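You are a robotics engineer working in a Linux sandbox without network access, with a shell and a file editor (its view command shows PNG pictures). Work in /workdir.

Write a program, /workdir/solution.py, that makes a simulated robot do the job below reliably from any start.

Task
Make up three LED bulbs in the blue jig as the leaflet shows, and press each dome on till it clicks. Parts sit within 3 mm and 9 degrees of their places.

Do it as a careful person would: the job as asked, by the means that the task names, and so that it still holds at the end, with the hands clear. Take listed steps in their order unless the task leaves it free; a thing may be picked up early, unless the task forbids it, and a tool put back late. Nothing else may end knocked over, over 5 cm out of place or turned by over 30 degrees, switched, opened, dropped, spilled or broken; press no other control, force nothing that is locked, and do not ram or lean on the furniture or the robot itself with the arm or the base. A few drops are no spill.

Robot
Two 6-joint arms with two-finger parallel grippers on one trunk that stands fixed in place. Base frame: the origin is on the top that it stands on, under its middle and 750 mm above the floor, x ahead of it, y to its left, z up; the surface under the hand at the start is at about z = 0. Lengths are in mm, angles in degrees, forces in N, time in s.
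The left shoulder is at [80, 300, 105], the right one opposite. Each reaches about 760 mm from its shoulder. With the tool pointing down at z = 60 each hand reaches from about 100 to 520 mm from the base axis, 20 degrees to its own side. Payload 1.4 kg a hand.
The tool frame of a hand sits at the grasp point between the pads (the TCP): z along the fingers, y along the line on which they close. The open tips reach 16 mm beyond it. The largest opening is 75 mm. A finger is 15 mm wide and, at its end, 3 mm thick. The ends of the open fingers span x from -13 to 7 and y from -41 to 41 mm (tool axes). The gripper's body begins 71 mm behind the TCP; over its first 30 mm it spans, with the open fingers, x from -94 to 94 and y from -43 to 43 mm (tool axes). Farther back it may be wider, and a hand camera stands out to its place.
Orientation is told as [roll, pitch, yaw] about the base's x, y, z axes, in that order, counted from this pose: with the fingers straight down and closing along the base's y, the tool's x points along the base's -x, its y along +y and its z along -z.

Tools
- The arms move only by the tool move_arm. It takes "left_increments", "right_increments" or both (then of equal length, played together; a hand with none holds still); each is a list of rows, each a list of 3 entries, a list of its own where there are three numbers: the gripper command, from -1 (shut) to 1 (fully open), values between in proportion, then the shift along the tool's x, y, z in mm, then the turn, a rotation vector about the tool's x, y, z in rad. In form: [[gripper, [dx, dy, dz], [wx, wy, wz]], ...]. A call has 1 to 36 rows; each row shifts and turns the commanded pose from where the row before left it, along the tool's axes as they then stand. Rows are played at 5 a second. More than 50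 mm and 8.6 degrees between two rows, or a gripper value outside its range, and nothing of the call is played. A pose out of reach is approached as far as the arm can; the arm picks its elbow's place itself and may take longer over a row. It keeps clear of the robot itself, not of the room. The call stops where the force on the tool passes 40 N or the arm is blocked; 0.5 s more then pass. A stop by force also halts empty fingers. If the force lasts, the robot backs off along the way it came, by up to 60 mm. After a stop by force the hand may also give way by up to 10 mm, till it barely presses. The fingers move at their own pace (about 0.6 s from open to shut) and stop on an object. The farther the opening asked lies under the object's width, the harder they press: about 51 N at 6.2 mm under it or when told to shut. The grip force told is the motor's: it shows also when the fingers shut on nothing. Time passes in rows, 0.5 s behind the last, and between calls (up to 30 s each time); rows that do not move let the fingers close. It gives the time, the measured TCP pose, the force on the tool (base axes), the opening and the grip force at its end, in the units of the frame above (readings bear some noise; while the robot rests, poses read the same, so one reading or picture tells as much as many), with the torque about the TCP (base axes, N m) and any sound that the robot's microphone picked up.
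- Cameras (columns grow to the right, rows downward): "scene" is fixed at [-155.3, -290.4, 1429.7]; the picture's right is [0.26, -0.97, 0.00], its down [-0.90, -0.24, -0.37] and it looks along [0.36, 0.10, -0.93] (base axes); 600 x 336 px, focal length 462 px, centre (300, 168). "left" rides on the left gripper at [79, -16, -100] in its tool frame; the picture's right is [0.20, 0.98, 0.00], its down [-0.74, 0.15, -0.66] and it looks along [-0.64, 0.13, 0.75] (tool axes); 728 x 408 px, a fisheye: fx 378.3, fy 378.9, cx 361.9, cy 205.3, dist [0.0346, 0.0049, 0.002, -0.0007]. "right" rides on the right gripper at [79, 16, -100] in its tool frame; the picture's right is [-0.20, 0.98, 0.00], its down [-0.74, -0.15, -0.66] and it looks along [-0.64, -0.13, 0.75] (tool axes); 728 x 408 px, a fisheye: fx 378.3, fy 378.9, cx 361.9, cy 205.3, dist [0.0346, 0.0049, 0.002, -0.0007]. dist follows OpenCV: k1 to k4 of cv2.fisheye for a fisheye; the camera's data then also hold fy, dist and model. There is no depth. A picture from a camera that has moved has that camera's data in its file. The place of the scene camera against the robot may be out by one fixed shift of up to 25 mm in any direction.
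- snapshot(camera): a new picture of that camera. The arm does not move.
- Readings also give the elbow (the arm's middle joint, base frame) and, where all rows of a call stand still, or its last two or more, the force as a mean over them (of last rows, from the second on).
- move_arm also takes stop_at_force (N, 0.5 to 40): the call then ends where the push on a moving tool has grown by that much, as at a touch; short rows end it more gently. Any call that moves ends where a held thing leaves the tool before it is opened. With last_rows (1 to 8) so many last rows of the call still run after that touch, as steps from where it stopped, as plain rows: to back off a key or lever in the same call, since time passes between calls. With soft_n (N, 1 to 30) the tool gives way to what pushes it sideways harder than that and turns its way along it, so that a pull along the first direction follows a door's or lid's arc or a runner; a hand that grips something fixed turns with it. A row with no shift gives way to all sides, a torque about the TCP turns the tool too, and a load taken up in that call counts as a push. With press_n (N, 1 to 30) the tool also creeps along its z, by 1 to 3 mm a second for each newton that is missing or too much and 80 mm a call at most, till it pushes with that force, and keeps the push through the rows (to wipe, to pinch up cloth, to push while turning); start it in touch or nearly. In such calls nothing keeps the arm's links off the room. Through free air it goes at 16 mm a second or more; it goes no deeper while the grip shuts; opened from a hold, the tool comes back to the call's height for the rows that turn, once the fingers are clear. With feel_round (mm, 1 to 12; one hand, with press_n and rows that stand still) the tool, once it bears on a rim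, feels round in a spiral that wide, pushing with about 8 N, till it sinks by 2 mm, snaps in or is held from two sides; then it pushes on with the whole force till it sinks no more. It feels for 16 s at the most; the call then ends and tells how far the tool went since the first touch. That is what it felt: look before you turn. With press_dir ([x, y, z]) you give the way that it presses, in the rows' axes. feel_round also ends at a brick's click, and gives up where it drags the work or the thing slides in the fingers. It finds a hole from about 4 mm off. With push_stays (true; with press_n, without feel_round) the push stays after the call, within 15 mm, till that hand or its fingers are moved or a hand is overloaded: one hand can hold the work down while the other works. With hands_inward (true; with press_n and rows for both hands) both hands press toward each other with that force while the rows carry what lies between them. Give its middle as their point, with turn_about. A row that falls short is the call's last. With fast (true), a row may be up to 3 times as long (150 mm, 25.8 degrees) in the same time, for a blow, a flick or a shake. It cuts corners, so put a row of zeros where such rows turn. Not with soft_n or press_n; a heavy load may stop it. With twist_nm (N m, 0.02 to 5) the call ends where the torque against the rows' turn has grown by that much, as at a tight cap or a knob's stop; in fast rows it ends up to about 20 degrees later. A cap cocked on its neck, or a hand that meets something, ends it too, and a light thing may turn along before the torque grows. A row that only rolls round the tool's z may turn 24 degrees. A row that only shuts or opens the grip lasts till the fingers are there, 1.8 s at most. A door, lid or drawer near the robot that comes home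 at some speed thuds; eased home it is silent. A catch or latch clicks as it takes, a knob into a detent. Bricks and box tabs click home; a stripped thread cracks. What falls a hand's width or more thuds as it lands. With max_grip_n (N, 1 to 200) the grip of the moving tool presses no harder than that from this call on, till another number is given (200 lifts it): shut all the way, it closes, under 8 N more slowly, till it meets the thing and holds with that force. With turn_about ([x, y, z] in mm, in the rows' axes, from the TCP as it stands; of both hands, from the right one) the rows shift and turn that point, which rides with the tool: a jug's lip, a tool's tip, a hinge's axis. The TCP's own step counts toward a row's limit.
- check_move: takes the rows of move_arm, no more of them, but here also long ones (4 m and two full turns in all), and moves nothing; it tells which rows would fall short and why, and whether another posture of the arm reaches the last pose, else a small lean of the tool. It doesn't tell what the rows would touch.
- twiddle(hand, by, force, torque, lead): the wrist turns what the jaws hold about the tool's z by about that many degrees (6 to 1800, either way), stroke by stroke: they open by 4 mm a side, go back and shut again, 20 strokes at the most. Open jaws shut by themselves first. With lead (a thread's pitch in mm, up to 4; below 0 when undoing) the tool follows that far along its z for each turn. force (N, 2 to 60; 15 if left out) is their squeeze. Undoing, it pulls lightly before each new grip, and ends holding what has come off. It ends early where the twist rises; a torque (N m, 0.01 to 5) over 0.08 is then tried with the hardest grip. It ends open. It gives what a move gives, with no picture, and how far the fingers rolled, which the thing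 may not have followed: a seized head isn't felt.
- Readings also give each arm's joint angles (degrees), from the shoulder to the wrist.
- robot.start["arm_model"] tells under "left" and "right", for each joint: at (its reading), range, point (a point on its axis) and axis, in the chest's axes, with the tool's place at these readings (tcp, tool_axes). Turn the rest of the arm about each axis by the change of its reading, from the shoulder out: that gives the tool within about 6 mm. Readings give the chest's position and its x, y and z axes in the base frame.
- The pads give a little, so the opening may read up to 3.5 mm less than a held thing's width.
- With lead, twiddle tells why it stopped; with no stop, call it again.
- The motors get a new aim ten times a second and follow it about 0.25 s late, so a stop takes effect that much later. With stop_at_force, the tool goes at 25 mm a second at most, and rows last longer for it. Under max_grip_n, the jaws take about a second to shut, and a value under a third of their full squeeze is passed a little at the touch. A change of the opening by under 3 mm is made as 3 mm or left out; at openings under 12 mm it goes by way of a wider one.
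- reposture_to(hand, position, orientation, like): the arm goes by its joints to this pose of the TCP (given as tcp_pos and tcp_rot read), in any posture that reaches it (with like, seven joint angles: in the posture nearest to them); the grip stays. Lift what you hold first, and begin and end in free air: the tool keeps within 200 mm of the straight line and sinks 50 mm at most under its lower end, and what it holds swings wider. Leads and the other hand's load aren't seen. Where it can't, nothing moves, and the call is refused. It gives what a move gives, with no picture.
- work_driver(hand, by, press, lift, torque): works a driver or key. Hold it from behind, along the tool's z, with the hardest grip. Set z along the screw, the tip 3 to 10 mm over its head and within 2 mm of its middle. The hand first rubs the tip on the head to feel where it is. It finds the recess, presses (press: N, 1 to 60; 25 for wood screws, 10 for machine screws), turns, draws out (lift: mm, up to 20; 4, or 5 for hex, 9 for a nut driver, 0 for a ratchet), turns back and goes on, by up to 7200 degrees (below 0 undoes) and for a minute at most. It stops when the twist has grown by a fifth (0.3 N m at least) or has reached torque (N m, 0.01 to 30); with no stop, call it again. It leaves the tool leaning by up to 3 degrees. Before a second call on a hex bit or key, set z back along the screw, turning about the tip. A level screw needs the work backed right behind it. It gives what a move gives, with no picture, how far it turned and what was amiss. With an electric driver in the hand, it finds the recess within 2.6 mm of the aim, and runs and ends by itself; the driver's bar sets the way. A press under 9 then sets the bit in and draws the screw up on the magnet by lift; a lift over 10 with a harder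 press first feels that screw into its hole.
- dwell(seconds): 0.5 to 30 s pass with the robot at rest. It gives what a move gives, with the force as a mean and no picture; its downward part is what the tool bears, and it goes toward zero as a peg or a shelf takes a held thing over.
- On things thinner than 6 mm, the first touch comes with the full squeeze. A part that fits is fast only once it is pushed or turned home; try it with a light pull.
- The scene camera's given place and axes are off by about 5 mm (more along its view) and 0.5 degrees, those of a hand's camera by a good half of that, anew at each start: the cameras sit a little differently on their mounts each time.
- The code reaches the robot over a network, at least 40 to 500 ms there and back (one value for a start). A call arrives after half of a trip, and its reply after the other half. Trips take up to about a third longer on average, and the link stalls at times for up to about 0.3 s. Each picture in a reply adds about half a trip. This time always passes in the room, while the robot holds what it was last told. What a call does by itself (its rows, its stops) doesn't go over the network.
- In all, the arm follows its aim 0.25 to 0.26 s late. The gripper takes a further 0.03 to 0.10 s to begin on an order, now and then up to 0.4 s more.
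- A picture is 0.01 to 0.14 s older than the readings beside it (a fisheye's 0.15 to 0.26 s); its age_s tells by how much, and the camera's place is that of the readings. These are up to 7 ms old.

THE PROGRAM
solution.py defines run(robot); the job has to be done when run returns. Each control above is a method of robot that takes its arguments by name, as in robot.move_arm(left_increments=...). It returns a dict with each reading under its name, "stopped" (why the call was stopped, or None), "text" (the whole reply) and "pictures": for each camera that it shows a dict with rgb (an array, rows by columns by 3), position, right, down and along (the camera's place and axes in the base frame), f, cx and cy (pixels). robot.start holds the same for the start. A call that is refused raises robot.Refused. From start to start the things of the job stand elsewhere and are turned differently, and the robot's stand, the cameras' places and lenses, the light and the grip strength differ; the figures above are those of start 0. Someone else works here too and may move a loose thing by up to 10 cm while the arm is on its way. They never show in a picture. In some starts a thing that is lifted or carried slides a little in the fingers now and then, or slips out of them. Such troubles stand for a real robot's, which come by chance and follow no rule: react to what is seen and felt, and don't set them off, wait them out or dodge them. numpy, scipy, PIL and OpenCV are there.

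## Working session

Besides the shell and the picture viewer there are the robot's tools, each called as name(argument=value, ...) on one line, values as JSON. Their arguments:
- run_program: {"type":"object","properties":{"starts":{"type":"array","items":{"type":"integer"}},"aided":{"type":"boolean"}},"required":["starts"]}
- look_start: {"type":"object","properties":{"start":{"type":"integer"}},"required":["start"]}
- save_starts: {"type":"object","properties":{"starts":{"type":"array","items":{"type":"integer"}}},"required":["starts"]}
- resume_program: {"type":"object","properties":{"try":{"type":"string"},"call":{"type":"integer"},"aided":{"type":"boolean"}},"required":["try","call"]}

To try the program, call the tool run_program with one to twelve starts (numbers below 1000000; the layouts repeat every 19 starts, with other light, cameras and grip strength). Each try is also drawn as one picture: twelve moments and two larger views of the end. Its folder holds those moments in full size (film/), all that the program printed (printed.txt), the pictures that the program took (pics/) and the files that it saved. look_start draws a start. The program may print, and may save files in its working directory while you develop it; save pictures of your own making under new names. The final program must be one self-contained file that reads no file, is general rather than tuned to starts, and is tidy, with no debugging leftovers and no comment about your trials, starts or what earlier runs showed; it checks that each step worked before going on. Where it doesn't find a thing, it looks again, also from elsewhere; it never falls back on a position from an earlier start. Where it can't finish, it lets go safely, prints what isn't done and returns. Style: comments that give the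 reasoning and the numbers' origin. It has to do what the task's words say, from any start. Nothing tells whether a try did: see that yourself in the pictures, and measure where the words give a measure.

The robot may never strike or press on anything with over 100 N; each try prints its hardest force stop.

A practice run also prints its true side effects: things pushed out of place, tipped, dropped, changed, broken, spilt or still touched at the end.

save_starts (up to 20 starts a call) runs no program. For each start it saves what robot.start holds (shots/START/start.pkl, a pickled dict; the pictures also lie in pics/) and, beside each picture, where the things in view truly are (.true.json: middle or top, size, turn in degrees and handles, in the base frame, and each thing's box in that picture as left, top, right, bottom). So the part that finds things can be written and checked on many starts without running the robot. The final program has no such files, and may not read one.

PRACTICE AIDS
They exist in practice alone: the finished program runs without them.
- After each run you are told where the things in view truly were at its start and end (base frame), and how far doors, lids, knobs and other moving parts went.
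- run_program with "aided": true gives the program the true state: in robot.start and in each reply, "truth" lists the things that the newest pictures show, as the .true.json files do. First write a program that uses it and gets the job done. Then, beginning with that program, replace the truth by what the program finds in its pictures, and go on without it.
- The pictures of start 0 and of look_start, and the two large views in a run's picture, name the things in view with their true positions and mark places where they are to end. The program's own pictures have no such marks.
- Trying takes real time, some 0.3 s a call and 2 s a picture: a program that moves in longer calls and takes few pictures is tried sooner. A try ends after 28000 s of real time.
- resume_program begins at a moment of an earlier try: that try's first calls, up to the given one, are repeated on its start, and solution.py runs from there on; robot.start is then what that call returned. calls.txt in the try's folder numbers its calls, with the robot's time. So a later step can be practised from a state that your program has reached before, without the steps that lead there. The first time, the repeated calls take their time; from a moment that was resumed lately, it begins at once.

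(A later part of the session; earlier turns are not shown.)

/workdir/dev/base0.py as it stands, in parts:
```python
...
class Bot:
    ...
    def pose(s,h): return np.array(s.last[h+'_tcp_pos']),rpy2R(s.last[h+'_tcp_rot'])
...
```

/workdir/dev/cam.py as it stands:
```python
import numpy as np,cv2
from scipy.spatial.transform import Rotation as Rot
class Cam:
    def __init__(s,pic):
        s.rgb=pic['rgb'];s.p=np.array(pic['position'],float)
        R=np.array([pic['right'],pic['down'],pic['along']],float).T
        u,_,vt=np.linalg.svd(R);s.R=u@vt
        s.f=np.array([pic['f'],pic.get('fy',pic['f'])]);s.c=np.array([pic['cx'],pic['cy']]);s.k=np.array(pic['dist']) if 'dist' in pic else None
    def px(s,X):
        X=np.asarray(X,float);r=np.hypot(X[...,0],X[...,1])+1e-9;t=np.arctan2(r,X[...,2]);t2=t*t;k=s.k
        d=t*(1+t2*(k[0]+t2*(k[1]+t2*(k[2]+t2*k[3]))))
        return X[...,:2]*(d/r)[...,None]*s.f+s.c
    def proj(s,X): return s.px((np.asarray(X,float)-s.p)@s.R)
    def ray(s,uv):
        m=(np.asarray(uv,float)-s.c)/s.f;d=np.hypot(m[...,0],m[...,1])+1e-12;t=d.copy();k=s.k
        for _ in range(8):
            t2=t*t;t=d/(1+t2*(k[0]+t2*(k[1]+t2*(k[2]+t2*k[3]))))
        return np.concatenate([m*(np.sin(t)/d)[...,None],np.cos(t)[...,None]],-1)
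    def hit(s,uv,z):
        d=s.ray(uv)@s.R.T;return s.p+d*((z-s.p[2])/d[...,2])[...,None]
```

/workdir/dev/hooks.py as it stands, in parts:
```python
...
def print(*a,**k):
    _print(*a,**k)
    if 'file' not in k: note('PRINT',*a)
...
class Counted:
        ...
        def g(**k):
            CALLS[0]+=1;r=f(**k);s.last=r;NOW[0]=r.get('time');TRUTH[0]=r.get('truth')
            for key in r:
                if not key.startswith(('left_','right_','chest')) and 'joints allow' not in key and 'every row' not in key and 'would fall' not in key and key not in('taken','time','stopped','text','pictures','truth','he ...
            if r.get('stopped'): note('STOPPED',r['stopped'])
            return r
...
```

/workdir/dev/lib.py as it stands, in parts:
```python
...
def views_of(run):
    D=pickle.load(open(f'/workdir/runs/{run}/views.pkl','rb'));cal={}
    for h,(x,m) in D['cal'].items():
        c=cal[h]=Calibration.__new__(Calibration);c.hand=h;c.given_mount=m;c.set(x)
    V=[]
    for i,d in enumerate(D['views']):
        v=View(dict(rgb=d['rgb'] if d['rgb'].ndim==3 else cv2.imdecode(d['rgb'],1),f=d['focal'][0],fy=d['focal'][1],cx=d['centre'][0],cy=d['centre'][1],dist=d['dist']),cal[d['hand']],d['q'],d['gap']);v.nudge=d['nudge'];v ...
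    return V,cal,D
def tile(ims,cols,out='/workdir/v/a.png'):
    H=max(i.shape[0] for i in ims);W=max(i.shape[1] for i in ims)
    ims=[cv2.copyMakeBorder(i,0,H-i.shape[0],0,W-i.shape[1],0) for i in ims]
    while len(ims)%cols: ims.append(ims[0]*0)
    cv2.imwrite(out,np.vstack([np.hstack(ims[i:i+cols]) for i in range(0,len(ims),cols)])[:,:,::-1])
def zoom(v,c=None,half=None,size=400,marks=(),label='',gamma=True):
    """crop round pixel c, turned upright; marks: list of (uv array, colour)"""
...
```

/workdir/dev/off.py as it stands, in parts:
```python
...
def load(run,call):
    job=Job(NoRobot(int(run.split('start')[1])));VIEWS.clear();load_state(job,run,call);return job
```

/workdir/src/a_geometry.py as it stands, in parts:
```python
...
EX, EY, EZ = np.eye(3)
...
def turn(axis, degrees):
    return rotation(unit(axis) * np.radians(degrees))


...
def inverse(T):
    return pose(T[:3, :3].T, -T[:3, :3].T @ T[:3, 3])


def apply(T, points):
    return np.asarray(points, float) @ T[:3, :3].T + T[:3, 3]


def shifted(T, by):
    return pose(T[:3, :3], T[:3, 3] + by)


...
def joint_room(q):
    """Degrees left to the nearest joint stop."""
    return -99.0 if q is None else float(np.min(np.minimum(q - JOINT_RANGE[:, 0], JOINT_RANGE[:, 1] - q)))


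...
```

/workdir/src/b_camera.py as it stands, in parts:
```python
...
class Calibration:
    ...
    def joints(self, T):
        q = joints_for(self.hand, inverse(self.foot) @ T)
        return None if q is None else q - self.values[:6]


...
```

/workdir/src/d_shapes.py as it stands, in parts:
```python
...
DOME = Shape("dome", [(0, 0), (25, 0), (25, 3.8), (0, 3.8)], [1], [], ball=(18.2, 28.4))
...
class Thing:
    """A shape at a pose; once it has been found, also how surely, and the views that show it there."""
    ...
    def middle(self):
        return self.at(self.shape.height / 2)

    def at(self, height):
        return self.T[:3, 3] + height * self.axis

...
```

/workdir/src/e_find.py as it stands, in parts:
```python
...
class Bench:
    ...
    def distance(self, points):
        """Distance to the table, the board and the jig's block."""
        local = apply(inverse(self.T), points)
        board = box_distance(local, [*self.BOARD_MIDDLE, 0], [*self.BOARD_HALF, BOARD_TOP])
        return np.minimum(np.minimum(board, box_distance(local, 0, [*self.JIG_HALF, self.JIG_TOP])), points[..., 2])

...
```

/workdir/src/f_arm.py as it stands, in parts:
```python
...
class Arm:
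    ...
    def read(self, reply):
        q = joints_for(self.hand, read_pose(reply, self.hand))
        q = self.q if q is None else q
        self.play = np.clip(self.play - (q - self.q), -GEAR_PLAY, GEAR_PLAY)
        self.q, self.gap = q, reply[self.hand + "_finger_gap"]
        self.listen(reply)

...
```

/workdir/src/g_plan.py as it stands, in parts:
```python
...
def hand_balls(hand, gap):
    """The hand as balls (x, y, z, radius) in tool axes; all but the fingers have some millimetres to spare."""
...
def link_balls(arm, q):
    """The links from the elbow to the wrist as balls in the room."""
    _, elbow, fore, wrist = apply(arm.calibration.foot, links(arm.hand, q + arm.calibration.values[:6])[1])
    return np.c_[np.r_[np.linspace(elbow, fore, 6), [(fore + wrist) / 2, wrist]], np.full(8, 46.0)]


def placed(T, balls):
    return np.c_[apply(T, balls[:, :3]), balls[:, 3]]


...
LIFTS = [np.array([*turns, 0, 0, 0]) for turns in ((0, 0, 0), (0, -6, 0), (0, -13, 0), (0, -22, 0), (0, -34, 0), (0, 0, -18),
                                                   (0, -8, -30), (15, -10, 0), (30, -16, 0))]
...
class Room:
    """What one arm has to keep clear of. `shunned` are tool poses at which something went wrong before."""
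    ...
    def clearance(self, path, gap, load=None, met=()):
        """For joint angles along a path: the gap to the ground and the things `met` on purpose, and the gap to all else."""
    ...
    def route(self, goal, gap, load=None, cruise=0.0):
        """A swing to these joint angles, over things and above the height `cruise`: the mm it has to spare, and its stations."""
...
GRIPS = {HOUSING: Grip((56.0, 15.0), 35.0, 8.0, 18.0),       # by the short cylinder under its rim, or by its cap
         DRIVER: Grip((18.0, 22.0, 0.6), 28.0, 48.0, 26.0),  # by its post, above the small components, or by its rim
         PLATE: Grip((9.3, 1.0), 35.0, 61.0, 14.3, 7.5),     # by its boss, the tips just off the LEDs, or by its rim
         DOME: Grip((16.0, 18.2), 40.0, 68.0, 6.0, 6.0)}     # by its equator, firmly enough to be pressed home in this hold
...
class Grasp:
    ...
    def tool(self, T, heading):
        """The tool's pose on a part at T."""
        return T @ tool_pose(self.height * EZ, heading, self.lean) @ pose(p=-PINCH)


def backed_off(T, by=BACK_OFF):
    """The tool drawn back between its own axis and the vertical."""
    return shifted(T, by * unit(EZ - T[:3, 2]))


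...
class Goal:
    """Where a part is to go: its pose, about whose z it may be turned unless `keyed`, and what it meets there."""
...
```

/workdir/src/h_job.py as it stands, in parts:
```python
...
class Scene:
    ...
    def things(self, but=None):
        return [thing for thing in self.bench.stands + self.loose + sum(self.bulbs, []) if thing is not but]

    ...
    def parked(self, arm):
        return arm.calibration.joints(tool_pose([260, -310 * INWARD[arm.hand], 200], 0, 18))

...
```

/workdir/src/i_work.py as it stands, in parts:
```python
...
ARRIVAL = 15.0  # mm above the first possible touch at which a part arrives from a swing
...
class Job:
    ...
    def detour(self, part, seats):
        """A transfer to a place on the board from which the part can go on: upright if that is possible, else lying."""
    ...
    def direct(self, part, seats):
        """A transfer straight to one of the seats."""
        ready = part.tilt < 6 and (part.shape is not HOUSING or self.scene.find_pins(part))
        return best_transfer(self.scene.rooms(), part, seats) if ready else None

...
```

```bash
cd /workdir; awk '/PLAN dome/{f=1} f' runs/053_start117/log.txt | grep -v "press\|push\|nest\|  dip" | cut -c1-210
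```

```text
[251 v55] PLAN dome right 12.85 lean -10 h 16.0 [ 160.41 -382.55   35.41] 1.27 -> [ 263.21 -136.34  100.  ] 0.0
[253 v56] take dome right -10 [ 160.41 -382.55   35.41] 1.27 [-0.47  1.27  0.85  0.03  0.01  0.  ] 0.87
[255 v56]     reach [-0.8   0.29 -0.62  0.15 -0.01 -0.22] 1.05 [ 0.17  0.   -0.12  0.05  0.05  0.05]
[257 v56] gap 55.4 56.4 [-0.84  0.29 -0.61  0.22  0.06 -0.24]
[260 v57] held [-0.08 -0.14  0.08  0.02  0.01  0.  ] [0.86 0.72 0.71 0.71 0.71 0.71 0.56 0.51 0.16 0.55]
[261 v57]     reach [-0.06 -0.33  0.76 -0.03 -0.01  0.02] 0.83 [ 0.02  0.01  0.07 -0.08 -0.01  0.03]
[270 v57] KEY heard snap
[275 v58] inspect dome 0.67 1.22 0.05
[275 v58] CHECKPOINT 275 cpu 58 sim None
[276 v58] vet right [ 387.08 -281.78   28.58] [  1.57   9.92 115.63  38.78  79.77 -27.88]  
[277 v58] vet right [ 255.39 -238.01  116.66] [ 17.61 -21.66 123.44  60.71  90.25   0.93]  
[277 v58] PLAN dome right 2.02 lean 20 h 16.0 [ 399.57 -275.43   35.48] 0.7 -> [ 264.1  -231.53  100.  ] 0.0
[279 v59] take dome right 20 [ 399.57 -275.43   35.48] 0.7 [-0.33 -0.09  0.25  0.06 -0.15 -0.  ] 0.69
[281 v59]     reach [ 1.01  0.13  1.48  0.04 -0.34 -0.16] 1.84 [-0.01  0.11  0.04  0.06 -0.02 -0.11]
[282 v59]     reach [ 0.01  0.32 -1.12  0.25  0.03 -0.02] 1.17 [ 0.04 -0.06 -0.09  0.15  0.15 -0.02]
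[284 v59] gap 55.0 56.4 [-0.08  0.18 -1.02  0.21  0.01 -0.08]
[287 v60] held [-0.31 -0.37  0.32 -0.01  0.06  0.  ] [0.77 0.65 0.42 0.68 0.63 0.29 0.66 0.11 0.13 0.1 ]
[288 v60]     reach [-0.2   1.25  0.68  0.09 -0.24  0.14] 1.45 [-0.13  0.07  0.    0.03 -0.02 -0.08]
[298 v60] KEY heard snap
[303 v61] inspect dome 0.74 0.84 2.33
[303 v61] CHECKPOINT 303 cpu 59 sim None
[304 v61] vet right [ 166.39 -262.44   34.71] [-18.11 -10.44 143.53  64.81  75.37  38.95] row 21, 23  row 21: the arm would meet the robot's body; short by 25.0 mm and 0.0 
[305 v61] vet right [ 380.12 -190.47   29.17] [ 34.36  27.81  98.09  63.6  107.77 -70.51]  
[306 v61] vet right [ 167.88 -265.12   33.55] [ 49.21 -10.03 141.95  64.97 100.69 -40.42]  
[307 v61] vet right [ 380.12 -190.47   29.17] [ 34.36  27.81  98.09  63.6  107.77 -70.51]  
[307 v61] PLAN dome right 29.94 lean -20 h 16.0 [ 175.26 -259.68   35.67] 1.23 -> [ 388.66 -185.14   12.  ] 0.0
[309 v62] take dome right -20 [ 175.26 -259.68   35.67] 1.23 [-0.13  0.32  0.25  0.01  0.   -0.  ] 0.87
[311 v62]     reach [ 0.18  0.14  0.4   0.2  -0.17 -0.01] 0.47 [ 0.01  0.17 -0.01 -0.   -0.    0.01]
[313 v62] gap 55.0 56.4 [ 0.21  0.05  0.39  0.2  -0.16 -0.04]
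[314 v62] PRINT Setback: no free way
[317 v63] held [-0.73 -0.21 -0.27  0.01 -0.02  0.  ] [1.   0.86 0.87 0.87 0.86 0.87 0.87 0.87 0.87 0.87]
[318 v63]     reach [ 0.51  0.42 -0.05  0.06 -0.09 -0.07] 0.68 [ 0.02 -0.03  0.03  0.04 -0.01 -0.01]
[323 v64] spot dome [ 176.52 -258.36   36.04] [ 177. -258.   36.] t0 0.87
[328 v66] confirm dome 0.7 [ 176.3  -258.63   36.82] 5.35
[330 v66] vet right [ 169.79 -264.82   34.93] [ 66.02  -1.97 143.99  65.29 112.08 -35.19] row 21, 23  row 21: the arm would meet the robot's body; short by 28.0 mm and 0.0 
[331 v66] vet right [379.75 -97.77  29.28] [ 13.41  28.27 102.33  52.36  59.37  87.28]  
[335 v68] confirm dome 0.69 [ 176.43 -257.43   37.24] 6.93
[335 v68] PRINT Setback: no dome within reach
[337 v68] vet right [ 169.23 -264.12   34.78] [ 48.98 -13.77 143.02  63.77 101.22 -37.88]  
[338 v68] vet right [ 379.53 -144.99   30.7 ] [14.32 27.52 94.83 62.73 79.69 73.1 ]  
[338 v68] PLAN dome right 30.25 lean -10 h 16.0 [ 176.43 -257.43   37.24] 6.93 -> [ 388.17 -135.15   12.  ] 0.0
[340 v69] take dome right -10 [ 176.43 -257.43   37.24] 6.93 [-0.02 -0.52 -1.21  0.03  0.02 -0.  ] 0.87
[341 v69] KEY stops so far 1
[341 v69] KEY stopped in row 14 (right hand) the arm was blocked (hand on something outside); the commanded pose is now the measured one
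[341 v69] STOPPED stopped in row 14 (right hand): the arm was blocked (hand on something outside); the commanded pose is now the measured one
[341 v69] PRINT Setback: stopped in row 14 (right hand): the arm was blocked (hand on something outside); the commanded pose is now the measured one
[342 v69] KEY stops so far 1
[343 v69] KEY stops so far 1
[344 v69] KEY stops so far 1
[345 v69] vet right [ 170.03 -263.42   35.84] [ 64.03   3.69 140.82  67.18 111.35 -33.04] row 21, 23  row 21: the arm would meet the robot's body; short by 6.0 mm and 0.0 d
[346 v69] vet right [ 379.73 -195.1    30.64] [ -2.14  28.55 102.12  61.04  60.95  69.53]  
[347 v69] vet right [ 168.13 -261.21   36.39] [-19.57  -9.19 143.2   65.37  74.09  39.97] row 6, 7, 8, 9, 10, 11, 12, 13, 14, 15, 16, 21  row 6: the arm would meet the robot's body; short by 2.0 mm and 5.0 de
[348 v69] vet right [ 379.73 -195.1    30.64] [ -2.14  28.55 102.12  61.04  60.95  69.53]  
[349 v69] vet right [ 169.23 -264.12   34.78] [ 48.98 -13.77 143.02  63.77 101.22 -37.88]  
[350 v69] vet right [ 379.26 -193.69   31.04] [ 6.82 25.9  97.26 63.17 80.23 65.51]  
[350 v69] PLAN dome right 34.4 lean -10 h 16.0 [ 176.43 -257.43   37.24] 6.93 -> [ 388.66 -185.14   12.  ] 0.0
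[351 v69] KEY stops so far 1
[352 v70] take dome right -10 [ 176.43 -257.43   37.24] 6.93 [-0.07 -0.63 -1.19  0.03  0.03 -0.  ] 0.87
[353 v70] KEY stops so far 2
[353 v70] KEY stopped in row 14 (right hand) the arm was blocked (hand on something outside); the commanded pose is now the measured one
[353 v70] STOPPED stopped in row 14 (right hand): the arm was blocked (hand on something outside); the commanded pose is now the measured one
[353 v70] PRINT Setback: stopped in row 14 (right hand): the arm was blocked (hand on something outside); the commanded pose is now the measured one
[354 v70] KEY stops so far 2
[355 v70] KEY stops so far 2
[356 v70] KEY stops so far 2
[357 v70] KEY stops so far 2
[358 v70] vet left [ 166.83 -248.84   35.02] [ 76.01  37.53  85.02  12.27  76.36 -13.84]  
[359 v70] vet left [ 376.92 -130.71   30.02] [ 49.02  38.31  81.16  24.12  69.7  -20.59]  
[359 v70] PLAN dome left 38.88 lean 40 h 16.0 [ 176.43 -257.43   37.24] 6.93 -> [ 388.17 -135.15   12.  ] 0.0
[360 v70] KEY stops so far 2
[361 v71] take dome left 40 [ 176.43 -257.43   37.24] 6.93 [ 1.13  0.39 -0.21  0.98  0.    0.05] 0.67
[362 v71] KEY stops so far 2
[363 v71] KEY stops so far 2
[363 v71]     reach [ 1.07 -0.19  4.57 -0.54 -0.64 -0.13] 4.76 [ 0.    0.38 -0.18  0.17 -0.16  0.26]
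[364 v71] KEY stops so far 2
[364 v71]     reach [ 0.83  0.58  0.56 -0.2  -0.4  -0.42] 1.16 [ 0.02  0.05 -0.09  0.07  0.02  0.12]
[365 v71] KEY stops so far 2
[366 v71] KEY stops so far 2
[366 v71] gap 55.2 56.4 [ 0.8   0.71  0.38 -0.17 -0.39 -0.42]
[367 v71] KEY stops so far 2
[367 v71] PRINT Setback: no free way
[368 v71] KEY stops so far 2
[369 v71] KEY stops so far 2
[370 v72] held [ 0.39  0.53 -0.68  0.43  3.41 -0.38] [0.64 0.67 0.4  0.65 0.17 0.17 0.33 0.17 0.15 0.15]
[371 v72] KEY stops so far 2
[371 v72]     reach [ 0.2  -0.37 -1.68  0.18  0.03  0.01] 1.75 [ 0.   -0.12  0.08 -0.03 -0.01  0.  ]
[372 v72] KEY stops so far 2
[373 v72] KEY stops so far 2
[374 v72] KEY stops so far 2
[375 v72] KEY stops so far 2
[376 v73] spot dome [ 176.68 -258.18   39.3 ] [ 178. -260.   38.] t1 0.79
[377 v73] KEY stops so far 2
[379 v74] KEY stops so far 2
[380 v75] confirm dome 0.54 [ 176.36 -262.14   37.11] 3.29
[381 v75] vet left [ 166.54 -252.07   34.48] [ 76.29  36.71  88.19   7.    77.62 -11.1 ]  
[382 v75] vet left [173.42 -28.43  28.84] [ 72.54  -6.34 145.88  -8.3   95.53   8.38]  
[382 v75] PLAN dome left 54.35 lean 50 h 16.0 [ 176.36 -262.14   37.11] 3.29 -> [187.19 -37.13  12.  ] 0.0
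[383 v75] KEY stops so far 2
[384 v76] take dome left 50 [ 176.36 -262.14   37.11] 3.29 [-0.15  1.05  0.61 -0.02  0.25  0.  ] 0.8
[385 v76] KEY stops so far 2
[386 v76] KEY stops so far 2
[386 v76]     reach [ 0.57 -2.33  5.18 -0.72 -0.23  0.06] 5.82 [-0.01  0.16  0.19  0.1  -0.06 -0.01]
[387 v76] KEY stops so far 2
[387 v76]     reach [ 1.11 -0.66  1.72 -0.19  0.06 -0.11] 2.16 [ 0.01  0.    0.01 -0.    0.01  0.  ]
[388 v76] KEY stops so far 2
[388 v76]     reach [-0.    0.23 -2.06 -0.1  -0.08 -0.06] 2.06 [-0.   -0.02 -0.2   0.27  0.    0.03]
[389 v76] KEY stops so far 2
[390 v76] KEY stops so far 2
[390 v76] gap 54.8 56.4 [ 0.06 -0.07 -1.67 -0.13 -0.09 -0.06]
[391 v76] KEY stops so far 2
[392 v76] KEY stops so far 2
[393 v77] held [-1.27  0.56  0.83  0.38 -2.62 -0.42] [0.71 0.72 0.44 0.24 0.21 0.21 0.31 0.14 0.12 0.17]
[394 v77] KEY stops so far 2
[394 v77]     reach [-0.77 -0.46 -0.22 -0.07  0.06 -0.09] 0.94 [-0.05 -0.02 -0.02  0.05  0.01 -0.03]
[395 v77] KEY stops so far 2
[396 v77] KEY stops so far 2
[397 v77] KEY stops so far 2
[398 v77] KEY stops so far 2
[399 v78] spot dome [187.94 -39.39  37.63] [185. -39.  37.] t9 0.63
[400 v78] KEY stops so far 2
[402 v79] KEY stops so far 2
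[403 v79] KEY stops so far 2
[404 v80] confirm dome 0.74 [186.3  -40.78  35.62] 1.47
[404 v80] CHECKPOINT 404 cpu 211 sim None
[405 v80] vet right [181.14 -55.9   29.13] [ 69.54  -8.78 136.38  29.32 108.15  34.45]  
[406 v80] vet right [257.68 -54.26 115.25] [ 51.78  -6.2  114.26  44.37  92.35   4.61]  
[406 v80] PLAN dome right 10.39 lean 30 h 16.0 [186.3  -40.78  35.62] 1.47 -> [262.22 -41.27 100.  ] 0.0
[407 v80] KEY stops so far 2
[408 v81] take dome right 30 [186.3  -40.78  35.62] 1.47 [-0.38  0.    0.05  0.07  0.84  0.01] 0.79
[409 v81] KEY stops so far 2
[410 v81] KEY stops so far 2
[410 v81]     reach [ 0.55 -0.24  0.02 -0.11 -0.15  0.18] 0.61 [ 0.03 -0.   -0.01  0.03 -0.04  0.18]
[411 v81] KEY stops so far 2
[412 v81] KEY stops so far 2
[412 v81] gap 54.8 56.4 [ 0.54 -0.22  0.02 -0.11 -0.14  0.16]
[413 v81] KEY stops so far 2
[414 v81] KEY stops so far 2
[415 v82] held [-0.18 -0.41  0.89  0.05  0.23 -0.03] [0.85 0.74 0.73 0.74 0.54 0.19 0.74 0.18 0.16 0.16]
[416 v82] KEY stops so far 2
[416 v82]     reach [ 0.06  0.33 -0.54 -0.02  0.1  -0.02] 0.64 [ 0.   -0.05  0.01  0.01  0.02 -0.02]
[417 v82] KEY stops so far 2
[418 v82] KEY stops so far 2
[419 v82] KEY stops so far 2
[420 v82] KEY stops so far 2
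[421 v82] KEY stops so far 2
[422 v82] KEY stops so far 2
[423 v82] KEY stops so far 2
[424 v82] KEY stops so far 2
[425 v82] KEY heard snap
[425 v82] KEY stops so far 2
[426 v82] KEY stops so far 2
[427 v82] KEY stops so far 2
[428 v82] KEY stops so far 2
[429 v82] KEY stops so far 2
[430 v83] inspect dome 0.77 0.57 1.31
[430 v83] CHECKPOINT 430 cpu 215 sim None
[431 v83] KEY stops so far 2
```

```bash
cd /workdir; cat dev/off.py | head -40; ls runs/053_start117/film; sed -n '338,343p;352,354p' runs/053_start117/calls.txt; cat dev/t59.py | head -30
```

```text
"""offline job from a checkpoint: job=load('025_start0',349)"""
exec(open('/workdir/dev/lib.py').read())
import os,re;os.chdir('/tmp')
exec(open("/workdir/dev/hooks.py").read());print=_print;note=lambda *a:_print(*a)
class NoRobot:
    Refused=Exception
    def __init__(s,n): s.start=pickle.load(open('/workdir/shots/%d/start.pkl'%(n%19),'rb'))
def load(run,call):
    job=Job(NoRobot(int(run.split('start')[1])));VIEWS.clear();load_state(job,run,call);return job
00_0s.png
01_37s.png
02_63s.png
03_102s.png
04_192s.png
05_270s.png
06_340s.png
07_470s.png
08_658s.png
09_877s.png
10_979s.png
11_1085s.png
338 828.3 s check_move
339 836.6 s move_arm
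340 836.8 s snapshot
341 841.1 s move_arm
342 842.1 s move_arm
343 843.2 s move_arm
352 879.4 s snapshot
353 883.7 s move_arm
354 884.7 s move_arm
"""Can parts near the wall be taken? python3 dev/t59.py WALL"""
exec(open('/workdir/dev/lib.py').read())
note = lambda *a: None
from multiprocessing import Pool
class R:
    start = pickle.load(open('/workdir/shots/0/start.pkl', 'rb'))
def make(jig):
    job = Job(R); sc = job.scene
    sc.bench = Bench([Thing(HOLDER, pose(p=[jig[0], jig[1] + y, 32])) for y in (95, 0, -95)])
    sc.bulbs = [[h] for h in sc.bench.holders]
    for a in sc.arms: a.q = a.command = sc.parked(a)
    return job
def case(k):
    wall, k = k
    def bounds(self, points):
        x, y, z = np.moveaxis(apply(inverse(self.T), points), -1, 0)
        leaflet = np.maximum((208 - x) * np.cos(np.radians(25)) + z * np.sin(np.radians(25)), abs(y) - 270)
        return np.minimum(leaflet, wall - y)
    Bench.bounds = bounds
    rng = np.random.default_rng(k)
    jig = [(314, -90), (314, -190), (264, -90), (264, 10)][k % 4]
    job = make(jig); sc = job.scene
    h = rng.uniform(0, 360); Rm = turn(EZ, h) @ turn(EY, 74)
    gap = [0, 0, 15, 40][k // 4 % 4]
    T = pose(Rm, [jig[0] + rng.uniform(-60, 120), 0, lowest(HOUSING, Rm)])
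    T[1, 3] += jig[1] + 635 - gap - apply(T, HOUSING.skin)[:, 1].max()
    part = Thing(HOUSING, T); sc.loose = [part]
    plan = job.detour(part, job.seats(HOUSING))
    return k, jig, gap, round(h), part.middle.round(), None if plan is None else (round(plan.cost), plan.grasp.lean, plan.grasp.height, round(angle(plan.part_at[:3, 2], EZ)))
if __name__ == '__main__':
```

```bash
cd /workdir; cat > dev/t63.py <<'E'
exec(open('/workdir/dev/off.py').read())
job=load('053_start117',303);sc=job.scene;arm=sc.arms[1]
print([ (t.shape.name,t.middle.round()) for t in sc.things()])
for q in ([48.98,-13.77,143.02,63.77,101.22,-37.88],[49.21,-10.03,141.95,64.97,100.69,-40.42]):
    q=np.array(q)-[0,0,2,0,0,0]
    T=arm.calibration.tool(q);print('tool',T[:3,3],T[:3,0],T[:3,2])
    for k in (0,10,20,42):
        Tk=backed_off(T,k);qk=arm.calibration.joints(Tk)
        own=hand_balls('right',74.4);B=np.r_[placed(Tk,own),link_balls(arm,qk)]
        res=[]
        for t in sc.things():
            d=t.distance(B[:,:3])-B[:,3];i=d.argmin()
            if d[i]<15: res.append((t.shape.name,t.middle.round().tolist(),round(d[i],1),(own[i].round().tolist() if i<len(own) else 'link%d'%(i-len(own)))))
        print(k,res)
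V=views_of('053_start117')[0]
tile([zoom(V[i],size=640) for i in (62,69,70,71)],2,'/workdir/v/a.png')
E
python3 dev/t63.py
```

```text
[('pedestal', array([ 255., -346.,   16.])), ('pedestal', array([ 256., -421.,   16.])), ('pedestal', array([ 257., -496.,   16.])), ('cup', array([251.,  79.,  24.])), ('cup', array([250., 154.,  24.])), ('cup', array([250., 229.,  24.])), ('dome', array([ 175., -260.,   36.])), ('holder', array([262., -41.,  45.])), ('housing', array([262., -41.,  73.])), ('driver board', array([262., -41.,  94.])), ('lamp plate', array([262., -41.,  99.])), ('holder', array([ 263., -136.,   45.])), ('housing', array([ 262., -136.,   73.])), ('driver board', array([ 263., -136.,   94.])), ('lamp plate', array([ 263., -136.,   99.])), ('dome', array([ 263., -136.,  123.])), ('holder', array([ 264., -232.,   45.])), ('housing', array([ 265., -232.,   72.])), ('driver board', array([ 264., -232.,   94.])), ('lamp plate', array([ 264., -232.,   99.])), ('dome', array([ 264., -232.,  123.]))]
tool [ 176.51 -254.26   38.22] [-0.06 -0.96  0.28] [ 0.05 -0.28 -0.96]
0 [('dome', [175.0, -260.0, 36.0], np.float64(7.5), [-0.0, 37.0, 9.0, 0.0]), ('housing', [262.0, -136.0, 73.0], np.float64(4.1), [-80.0, -40.0, -73.0, 20.0]), ('lamp plate', [263.0, -136.0, 99.0], np.float64(9.1), [-80.0, -40.0, -73.0, 20.0]), ('dome', [263.0, -136.0, 123.0], np.float64(8.1), [-80.0, -40.0, -73.0, 20.0]), ('housing', [265.0, -232.0, 72.0], np.float64(3.8), [-15.0, -40.0, -73.0, 20.0]), ('lamp plate', [264.0, -232.0, 99.0], np.float64(11.4), [-15.0, -40.0, -73.0, 20.0]), ('dome', [264.0, -232.0, 123.0], np.float64(3.9), [-15.0, -40.0, -73.0, 20.0])]
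10 [('dome', [175.0, -260.0, 36.0], np.float64(7.5), [2.0, 37.0, 14.0, 0.0]), ('housing', [262.0, -136.0, 73.0], np.float64(2.0), [-80.0, -40.0, -73.0, 20.0]), ('lamp plate', [263.0, -136.0, 99.0], np.float64(8.5), [-80.0, -40.0, -73.0, 20.0]), ('dome', [263.0, -136.0, 123.0], np.float64(5.3), [-80.0, -40.0, -73.0, 20.0]), ('housing', [265.0, -232.0, 72.0], np.float64(6.8), [-15.0, -40.0, -73.0, 20.0]), ('dome', [264.0, -232.0, 123.0], np.float64(3.1), [-15.0, -40.0, -73.0, 20.0])]
20 [('dome', [175.0, -260.0, 36.0], np.float64(9.7), [2.0, 37.0, 14.0, 0.0]), ('housing', [262.0, -136.0, 73.0], np.float64(1.8), [-80.0, -40.0, -73.0, 20.0]), ('lamp plate', [263.0, -136.0, 99.0], np.float64(11.3), [-80.0, -40.0, -73.0, 20.0]), ('dome', [263.0, -136.0, 123.0], np.float64(2.5), [-80.0, -40.0, -73.0, 20.0]), ('housing', [265.0, -232.0, 72.0], np.float64(11.0), [-21.0, -53.0, -52.0, 0.0]), ('dome', [264.0, -232.0, 123.0], np.float64(4.4), [-15.0, -40.0, -73.0, 20.0])]
42 [('housing', [262.0, -136.0, 73.0], np.float64(10.2), [-83.0, -53.0, -52.0, 0.0]), ('dome', [263.0, -136.0, 123.0], np.float64(2.3), [-80.0, -40.0, -73.0, 20.0]), ('dome', [264.0, -232.0, 123.0], np.float64(11.5), [-15.0, -50.0, -42.0, 0.0])]
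tool [ 175.27 -255.18   36.41] [ 0.   -0.95  0.32] [-0.   -0.32 -0.95]
0 [('dome', [175.0, -260.0, 36.0], np.float64(9.0), [-0.0, 37.0, 9.0, 0.0]), ('housing', [262.0, -136.0, 73.0], np.float64(8.4), [-80.0, -40.0, -73.0, 20.0]), ('lamp plate', [263.0, -136.0, 99.0], np.float64(12.6), [-80.0, -40.0, -73.0, 20.0]), ('dome', [263.0, -136.0, 123.0], np.float64(13.6), [-80.0, -40.0, -73.0, 20.0]), ('housing', [265.0, -232.0, 72.0], np.float64(1.9), [7.0, -40.0, -73.0, 20.0]), ('lamp plate', [264.0, -232.0, 99.0], np.float64(9.2), [-15.0, -40.0, -73.0, 20.0]), ('dome', [264.0, -232.0, 123.0], np.float64(1.9), [7.0, -40.0, -73.0, 20.0])]
10 [('dome', [175.0, -260.0, 36.0], np.float64(9.0), [2.0, 37.0, 14.0, 0.0]), ('housing', [262.0, -136.0, 73.0], np.float64(4.0), [-80.0, -40.0, -73.0, 20.0]), ('lamp plate', [263.0, -136.0, 99.0], np.float64(9.2), [-80.0, -40.0, -73.0, 20.0]), ('dome', [263.0, -136.0, 123.0], np.float64(8.0), [-80.0, -40.0, -73.0, 20.0]), ('housing', [265.0, -232.0, 72.0], np.float64(4.4), [-15.0, -40.0, -73.0, 20.0]), ('lamp plate', [264.0, -232.0, 99.0], np.float64(13.1), [-15.0, -40.0, -73.0, 20.0]), ('dome', [264.0, -232.0, 123.0], np.float64(0.5), [7.0, -40.0, -73.0, 20.0])]
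20 [('dome', [175.0, -260.0, 36.0], np.float64(11.1), [-3.0, 37.0, 14.0, 0.0]), ('housing', [262.0, -136.0, 73.0], np.float64(2.2), [-80.0, -40.0, -73.0, 20.0]), ('lamp plate', [263.0, -136.0, 99.0], np.float64(8.9), [-80.0, -40.0, -73.0, 20.0]), ('dome', [263.0, -136.0, 123.0], np.float64(5.4), [-80.0, -40.0, -73.0, 20.0]), ('housing', [265.0, -232.0, 72.0], np.float64(8.5), [-1.0, -53.0, -52.0, 0.0]), ('dome', [264.0, -232.0, 123.0], np.float64(1.1), [7.0, -40.0, -73.0, 20.0])]
42 [('housing', [262.0, -136.0, 73.0], np.float64(5.4), [-80.0, -40.0, -73.0, 20.0]), ('dome', [263.0, -136.0, 123.0], np.float64(1.2), [-80.0, -40.0, -73.0, 20.0]), ('housing', [265.0, -232.0, 72.0], np.float64(14.2), [-10.0, -47.0, -30.0, 0.0]), ('dome', [264.0, -232.0, 123.0], np.float64(8.1), [-1.0, -53.0, -52.0, 0.0])]
```

View /workdir/runs/053_start117/film/09_877s.png

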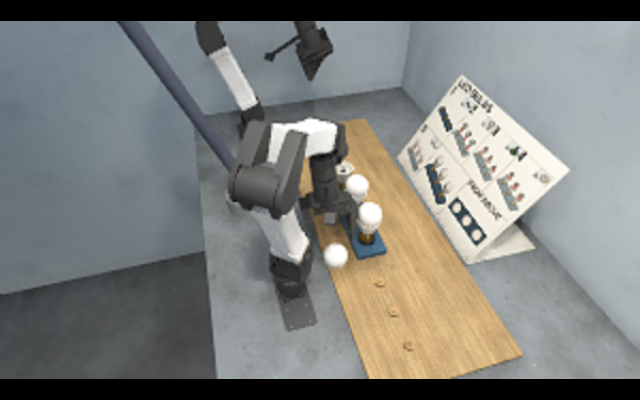

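View /workdir/v/a.png

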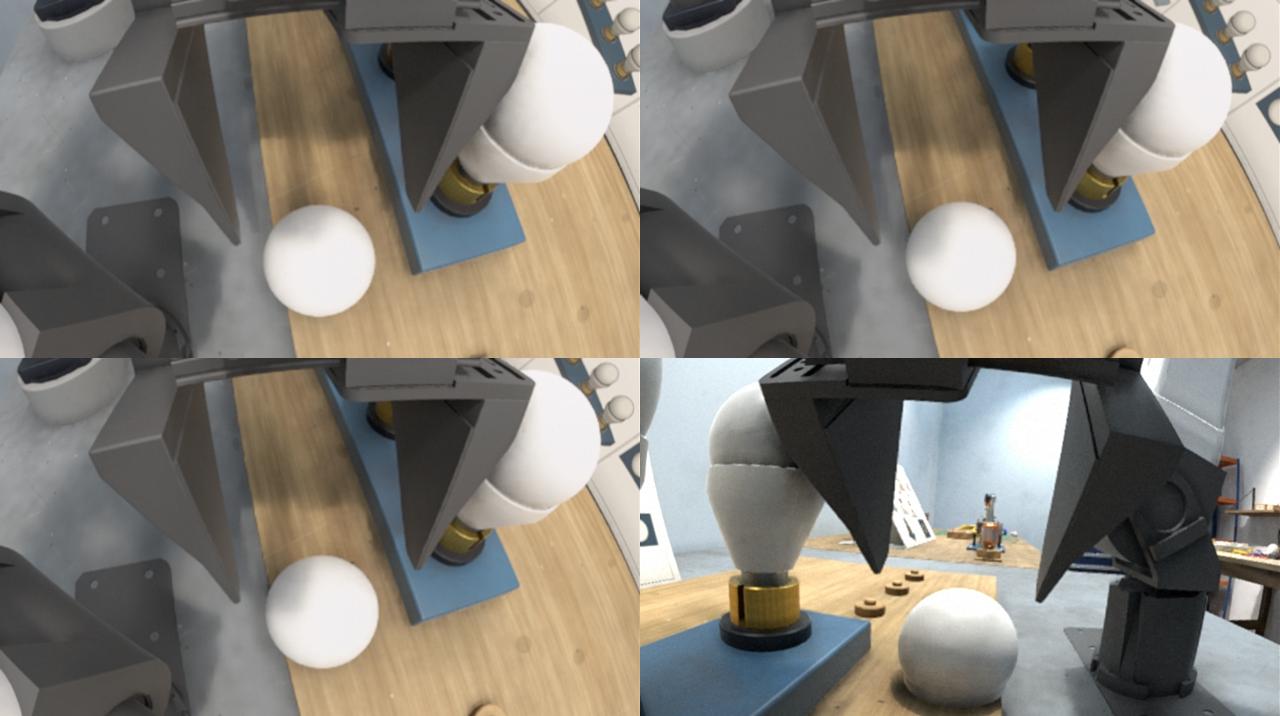

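```bash
cd /workdir; grep CHECKPOINT runs/053_start117/log.txt | tr '\n' ' '; cat > dev/t64.py <<'E'
exec(open('/workdir/dev/off.py').read())
note=lambda *a:None
def d(p): return None if p is None else (p.arm.hand,round(p.cost,1),p.grasp.lean,round(p.grasp.opening),p.part_at[:3,3].round(),p.arm.calibration.joints(p.take).round())
calls=[int(l.split()[3]) for l in open('/workdir/runs/053_start117/log.txt') if 'CHECKPOINT' in l]
for call in (calls[0],calls[3],[c for c in calls if c<251][-1],303):
    job=load('053_start117',call);sc=job.scene
    part=min((p for p in sc.loose if p.shape is DOME),key=lambda p:np.linalg.norm(p.middle-[175,-260,35]))
    R = sc.bench.T[:3, :3] @ turn(EZ, 90);g=GRIPS[DOME]
    seats=[Goal(pose(R, bulb[0].at(g.seat)), g.entry + ARRIVAL, bulb) for bulb in sc.bulbs if len(bulb)<5]
    print(call,[len(b) for b in sc.bulbs],'direct',d(job.direct(part,seats)),'detour',d(job.detour(part,seats)))
plan=job.detour(part,seats);arm=plan.arm
arm.held=Thing(DOME,inverse(plan.take)@part.T);sc.loose.remove(part);arm.gap=55;arm.opening=0
arm.q=arm.command=arm.calibration.joints(shifted(plan.take,18*EZ));goal=arm.calibration.joints(shifted(plan.put,15*EZ))
print(arm.q,goal,sc.route(arm,goal,sc.parked(arm.partner)))
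load_=apply(arm.held.T,DOME.skin);room=Room(sc.bench,sc.things(),arm,sc.parked(arm.partner))
for up in LIFTS:
    path=np.linspace(arm.q,arm.q+up,8);print(up[:3],joint_room(path[-1]),np.minimum(*room.clearance(path,55,load_)).round())
for h in (30,60,90,120):
    q=arm.calibration.joints(shifted(plan.take,h*EZ));print(h,q,np.minimum(*room.clearance([q],55,load_)))
E
python3 dev/t64.py
```

```text
[52 v24] CHECKPOINT 52 cpu 34 sim 102.3 [81 v31] CHECKPOINT 81 cpu 45 sim None [101 v34] CHECKPOINT 101 cpu 46 sim None [122 v37] CHECKPOINT 122 cpu 49 sim None [144 v40] CHECKPOINT 144 cpu 50 sim None [165 v43] CHECKPOINT 165 cpu 51 sim None [188 v46] CHECKPOINT 188 cpu 52 sim None [208 v49] CHECKPOINT 208 cpu 53 sim None [229 v52] CHECKPOINT 229 cpu 54 sim None [249 v55] CHECKPOINT 249 cpu 56 sim None [275 v58] CHECKPOINT 275 cpu 58 sim None [303 v61] CHECKPOINT 303 cpu 59 sim None [404 v80] CHECKPOINT 404 cpu 211 sim None [430 v83] CHECKPOINT 430 cpu 215 sim None 52 [1, 1, 1] direct ('right', np.float64(21.5), -10, 74, array([ 263., -136.,  100.]), array([  4., -11., 137.,  64.,  85.,  18.])) detour ('right', np.float64(17.9), -10, 74, array([347., -36.,  12.]), array([  4., -11., 137.,  64.,  85.,  18.]))
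122 [2, 2, 2] direct None detour ('left', np.float64(28.9), 50, 74, array([187.,  13.,  12.]), array([75., 37., 86.,  7., 75., -9.]))
249 [4, 4, 4] direct None detour ('right', np.float64(28.5), -20, 74, array([ 389., -185.,   12.]), array([ 49., -10., 140.,  65., 101., -40.]))
303 [4, 5, 5] direct None detour ('right', np.float64(29.2), -20, 74, array([ 389., -185.,   12.]), array([-18., -10., 142.,  65.,  75.,  39.]))
[-18.07 -12.49 138.59  69.79  75.35  38.99] [ 34.34  26.76  94.07  66.66 107.77 -70.53] (np.float64(-19.985695896903742), [array([-18.07, -46.49, 138.59,  69.79,  75.35,  38.99]), array([ 34.34,  -7.24,  94.07,  66.66, 107.77, -70.53]), array([ 34.34,  26.76,  94.07,  66.66, 107.77, -70.53])])
[0 0 0] 18.208945889418374 [4. 4. 4. 4. 4. 4. 4. 4.]
[ 0 -6  0] 18.208945889418374 [4. 4. 4. 4. 4. 4. 4. 4.]
[  0 -13   0] 18.208945889418374 [4. 4. 4. 4. 3. 3. 3. 3.]
[  0 -22   0] 18.208945889418374 [4. 4. 4. 3. 3. 2. 2. 1.]
[  0 -34   0] 18.208945889418374 [ 4.  4.  3.  2.  2.  1. -0. -2.]
[  0   0 -18] 18.208945889418374 [ 4.  0.  0.  2. -0.  1. -1. -1.]
[  0  -8 -30] 18.208945889418374 [ 4.  1.  2. -2. -1.  8. 25. 47.]
[ 15 -10   0] 18.208945889418374 [  4.   3.   1.  -1.  -3.  -6.  -8. -10.]
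[ 30 -16   0] 18.208945889418374 [  4.   1.  -3. -10. -16. -21. -25. -17.]
30 [-18.04 -13.6  136.5   72.99  75.35  39.02] [6.66]
60 [-17.97 -15.6  130.87  80.6   75.33  39.09] [18.54]
90 [-17.9  -16.58 124.67  87.76  75.31  39.17] [22.64]
120 [-17.83 -16.69 117.93  94.6   75.29  39.24] [30.62]
```

```bash
cd /workdir; cat dev/cover.py; cat dev/fake.py | head -40; python3 - <<'E'
import pickle,json,glob
import numpy as np
for s in range(19):
    T={}
    for f in glob.glob('/workdir/shots/%d/**/*.true.json'%s,recursive=True):
        d=json.load(open(f))
        for t in (d if isinstance(d,list) else d.get('things',[])):
            T[(t['name'],tuple(np.round(t.get('centre',t.get('middle',[0,0,0])))))]=t
    jig=[k[1] for k in T if 'jig' in k[0]]
    if not jig: print(s,'none');continue
    j=np.array(jig[0])
    print(s,j[:2].astype(int),[(k[0].split()[-1][:2],(np.array(k[1])-j)[:2].astype(int).tolist()) for k in T if any(w in k[0] for w in('housing','driver','dome')) and np.array(k[1])[0]-j[0]<-40])
E
```

```text
import sys,pickle,numpy as np,cv2
sys.path.insert(0,'dev')
from cam import *;from kin import *
np.set_printoptions(precision=1,suppress=True,linewidth=200)
def lean(psi,th,side=0): return rv([0,0,np.radians(psi)])@rv([np.radians(side),0,0])@rv([0,-np.radians(th),0])@DOWN
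L=pickle.load(open('runs/005_start0/log.pkl','rb'))
# radius, azimuth (inward +), z, heading relative to azimuth, lean, side
S=[(300,-15,150,0,6,0),(330,-42,150,0,10,0),(230,-62,140,0,3,0),(190,-28,140,10,3,0),(190,15,140,-10,3,0),(200,55,140,0,3,0),(300,62,150,0,7,0),(370,40,160,0,15,0),(300,22,150,0,6,0),
   (320,0,125,55,10,0),(340,35,130,-60,12,0),(330,8,200,0,20,0)]
ims=[];xs,ys=np.meshgrid(np.arange(600,100,-4.),np.arange(560,-720,-4.),indexing='ij');G=np.stack([xs,ys,0*xs+30],-1);cnt=np.zeros(xs.shape)
for h in('left','right'):
    e=[x for x in L if x['cam']==h];hand=np.percentile([cv2.cvtColor(x['pic']['rgb'],cv2.COLOR_RGB2GRAY) for x in e],85,axis=0)<85
    c=Cam(e[0]['pic']);p=np.array(e[0]['read'][h+'_tcp_pos']);R=rpy2R(e[0]['read'][h+'_tcp_rot']);mp,mR=R.T@(c.p-p),R.T@c.R;print(mp,mR.round(4).tolist())
    s=1 if h=='right' else -1
    for r,a,z,hd,th,sd in S:
        p=np.array([60+r*np.cos(np.radians(a)),-300*s+s*r*np.sin(np.radians(a)),z]);R=lean(s*(a+hd),th,s*sd);q=ik(h,p,R)
        if h=='right': print(p,q,margin(q))
        c.p,c.R=p+R@mp,R@mR;uv=c.proj(G).round().astype(int);ok=(uv[...,0]>15)&(uv[...,0]<713)&(uv[...,1]>15)&(uv[...,1]<400)
        ok&=~hand[uv[...,1].clip(0,407),uv[...,0].clip(0,727)]&(np.linalg.norm(G-c.p,axis=-1)<420);cnt+=ok
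im=cv2.resize(cv2.applyColorMap((cnt.clip(0,8)*31).astype(np.uint8),cv2.COLORMAP_JET),None,fx=3,fy=3,interpolation=0)
for x0,y0 in((359,-190),(309,10)): cv2.rectangle(im,(int((560-y0-440)*.75),int((600-x0-155)*.75)),(int((560-y0+440)*.75),int((600-x0+155)*.75)),(255,255,255),1)
cv2.imwrite('v/a.png',im)
exec(open('/workdir/dev/lib.py').read())
class Fake:
    def __init__(s,c): s.calibration=c;s.hand=c.hand
    def joints(s,T): return s.calibration.joints(T)
def scene(r):
    V,cal=loadcal('006_start%s'%r);H,K=pickle.load(open(f'runs/006_start{r}/found.pkl','rb'))
    b=Bench([Thing(HOLDER,T) for T in H]);K=[Thing(PARTS[k],T) for k,T in K]
    A=[Fake(cal[h]) for h in HANDS];A[0].partner,A[1].partner=A[1],A[0]
    for a in A: a.q=a.joints(tool_pose([260,-INWARD[a.hand]*310,180],0,14))
    return V,b,K,A
0 [ 314 -190] [('ho', [-95, 200]), ('bo', [-70, 86]), ('bo', [-85, 427])]
1 [264 -90] [('bo', [-108, 360])]
2 [314 -90] [('ho', [-93, 221])]
3 [ 264 -140] [('ho', [-106, 351]), ('ho', [-90, 15]), ('ho', [-66, 211]), ('do', [-105, -245]), ('do', [-89, -122])]
4 [ 314 -190] [('ho', [-103, 271])]
5 [314 -90] [('ho', [-85, 193]), ('ho', [-53, 424])]
6 [ 314 -190] [('ho', [-80, 228]), ('do', [-96, -314])]
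7 [ 314 -190] [('ho', [-94, 143]), ('ho', [-98, 228]), ('ho', [-93, 373]), ('do', [-103, -341])]
8 [ 314 -190] [('ho', [-46, 267])]
9 [314 -40] [('ho', [-80, 179]), ('bo', [-76, 4])]
10 [314 -90] [('ho', [-105, 75]), ('ho', [-61, 313]), ('do', [-93, -103])]
11 [ 314 -190] [('ho', [-101, -26]), ('ho', [-103, 236]), ('do', [-98, -129])]
12 [ 314 -190] [('ho', [-109, 69])]
13 [ 314 -190] [('bo', [-137, 342])]
14 [ 314 -190] [('ho', [-87, 134]), ('ho', [-102, 377]), ('bo', [-88, 37]), ('do', [-106, -297])]
15 [314 -90] [('bo', [-50, 276]), ('do', [-79, -241])]
16 [ 314 -190] [('ho', [-99, 300]), ('ho', [-88, 473]), ('ho', [-104, 183]), ('do', [-102, -116]), ('do', [-103, -249])]
17 [264  10] [('ho', [-100, 53]), ('ho', [-87, 214])]
18 [ 314 -140] [('ho', [-85, 27]), ('bo', [-83, 95]), ('ho', [-73, 354])]
```

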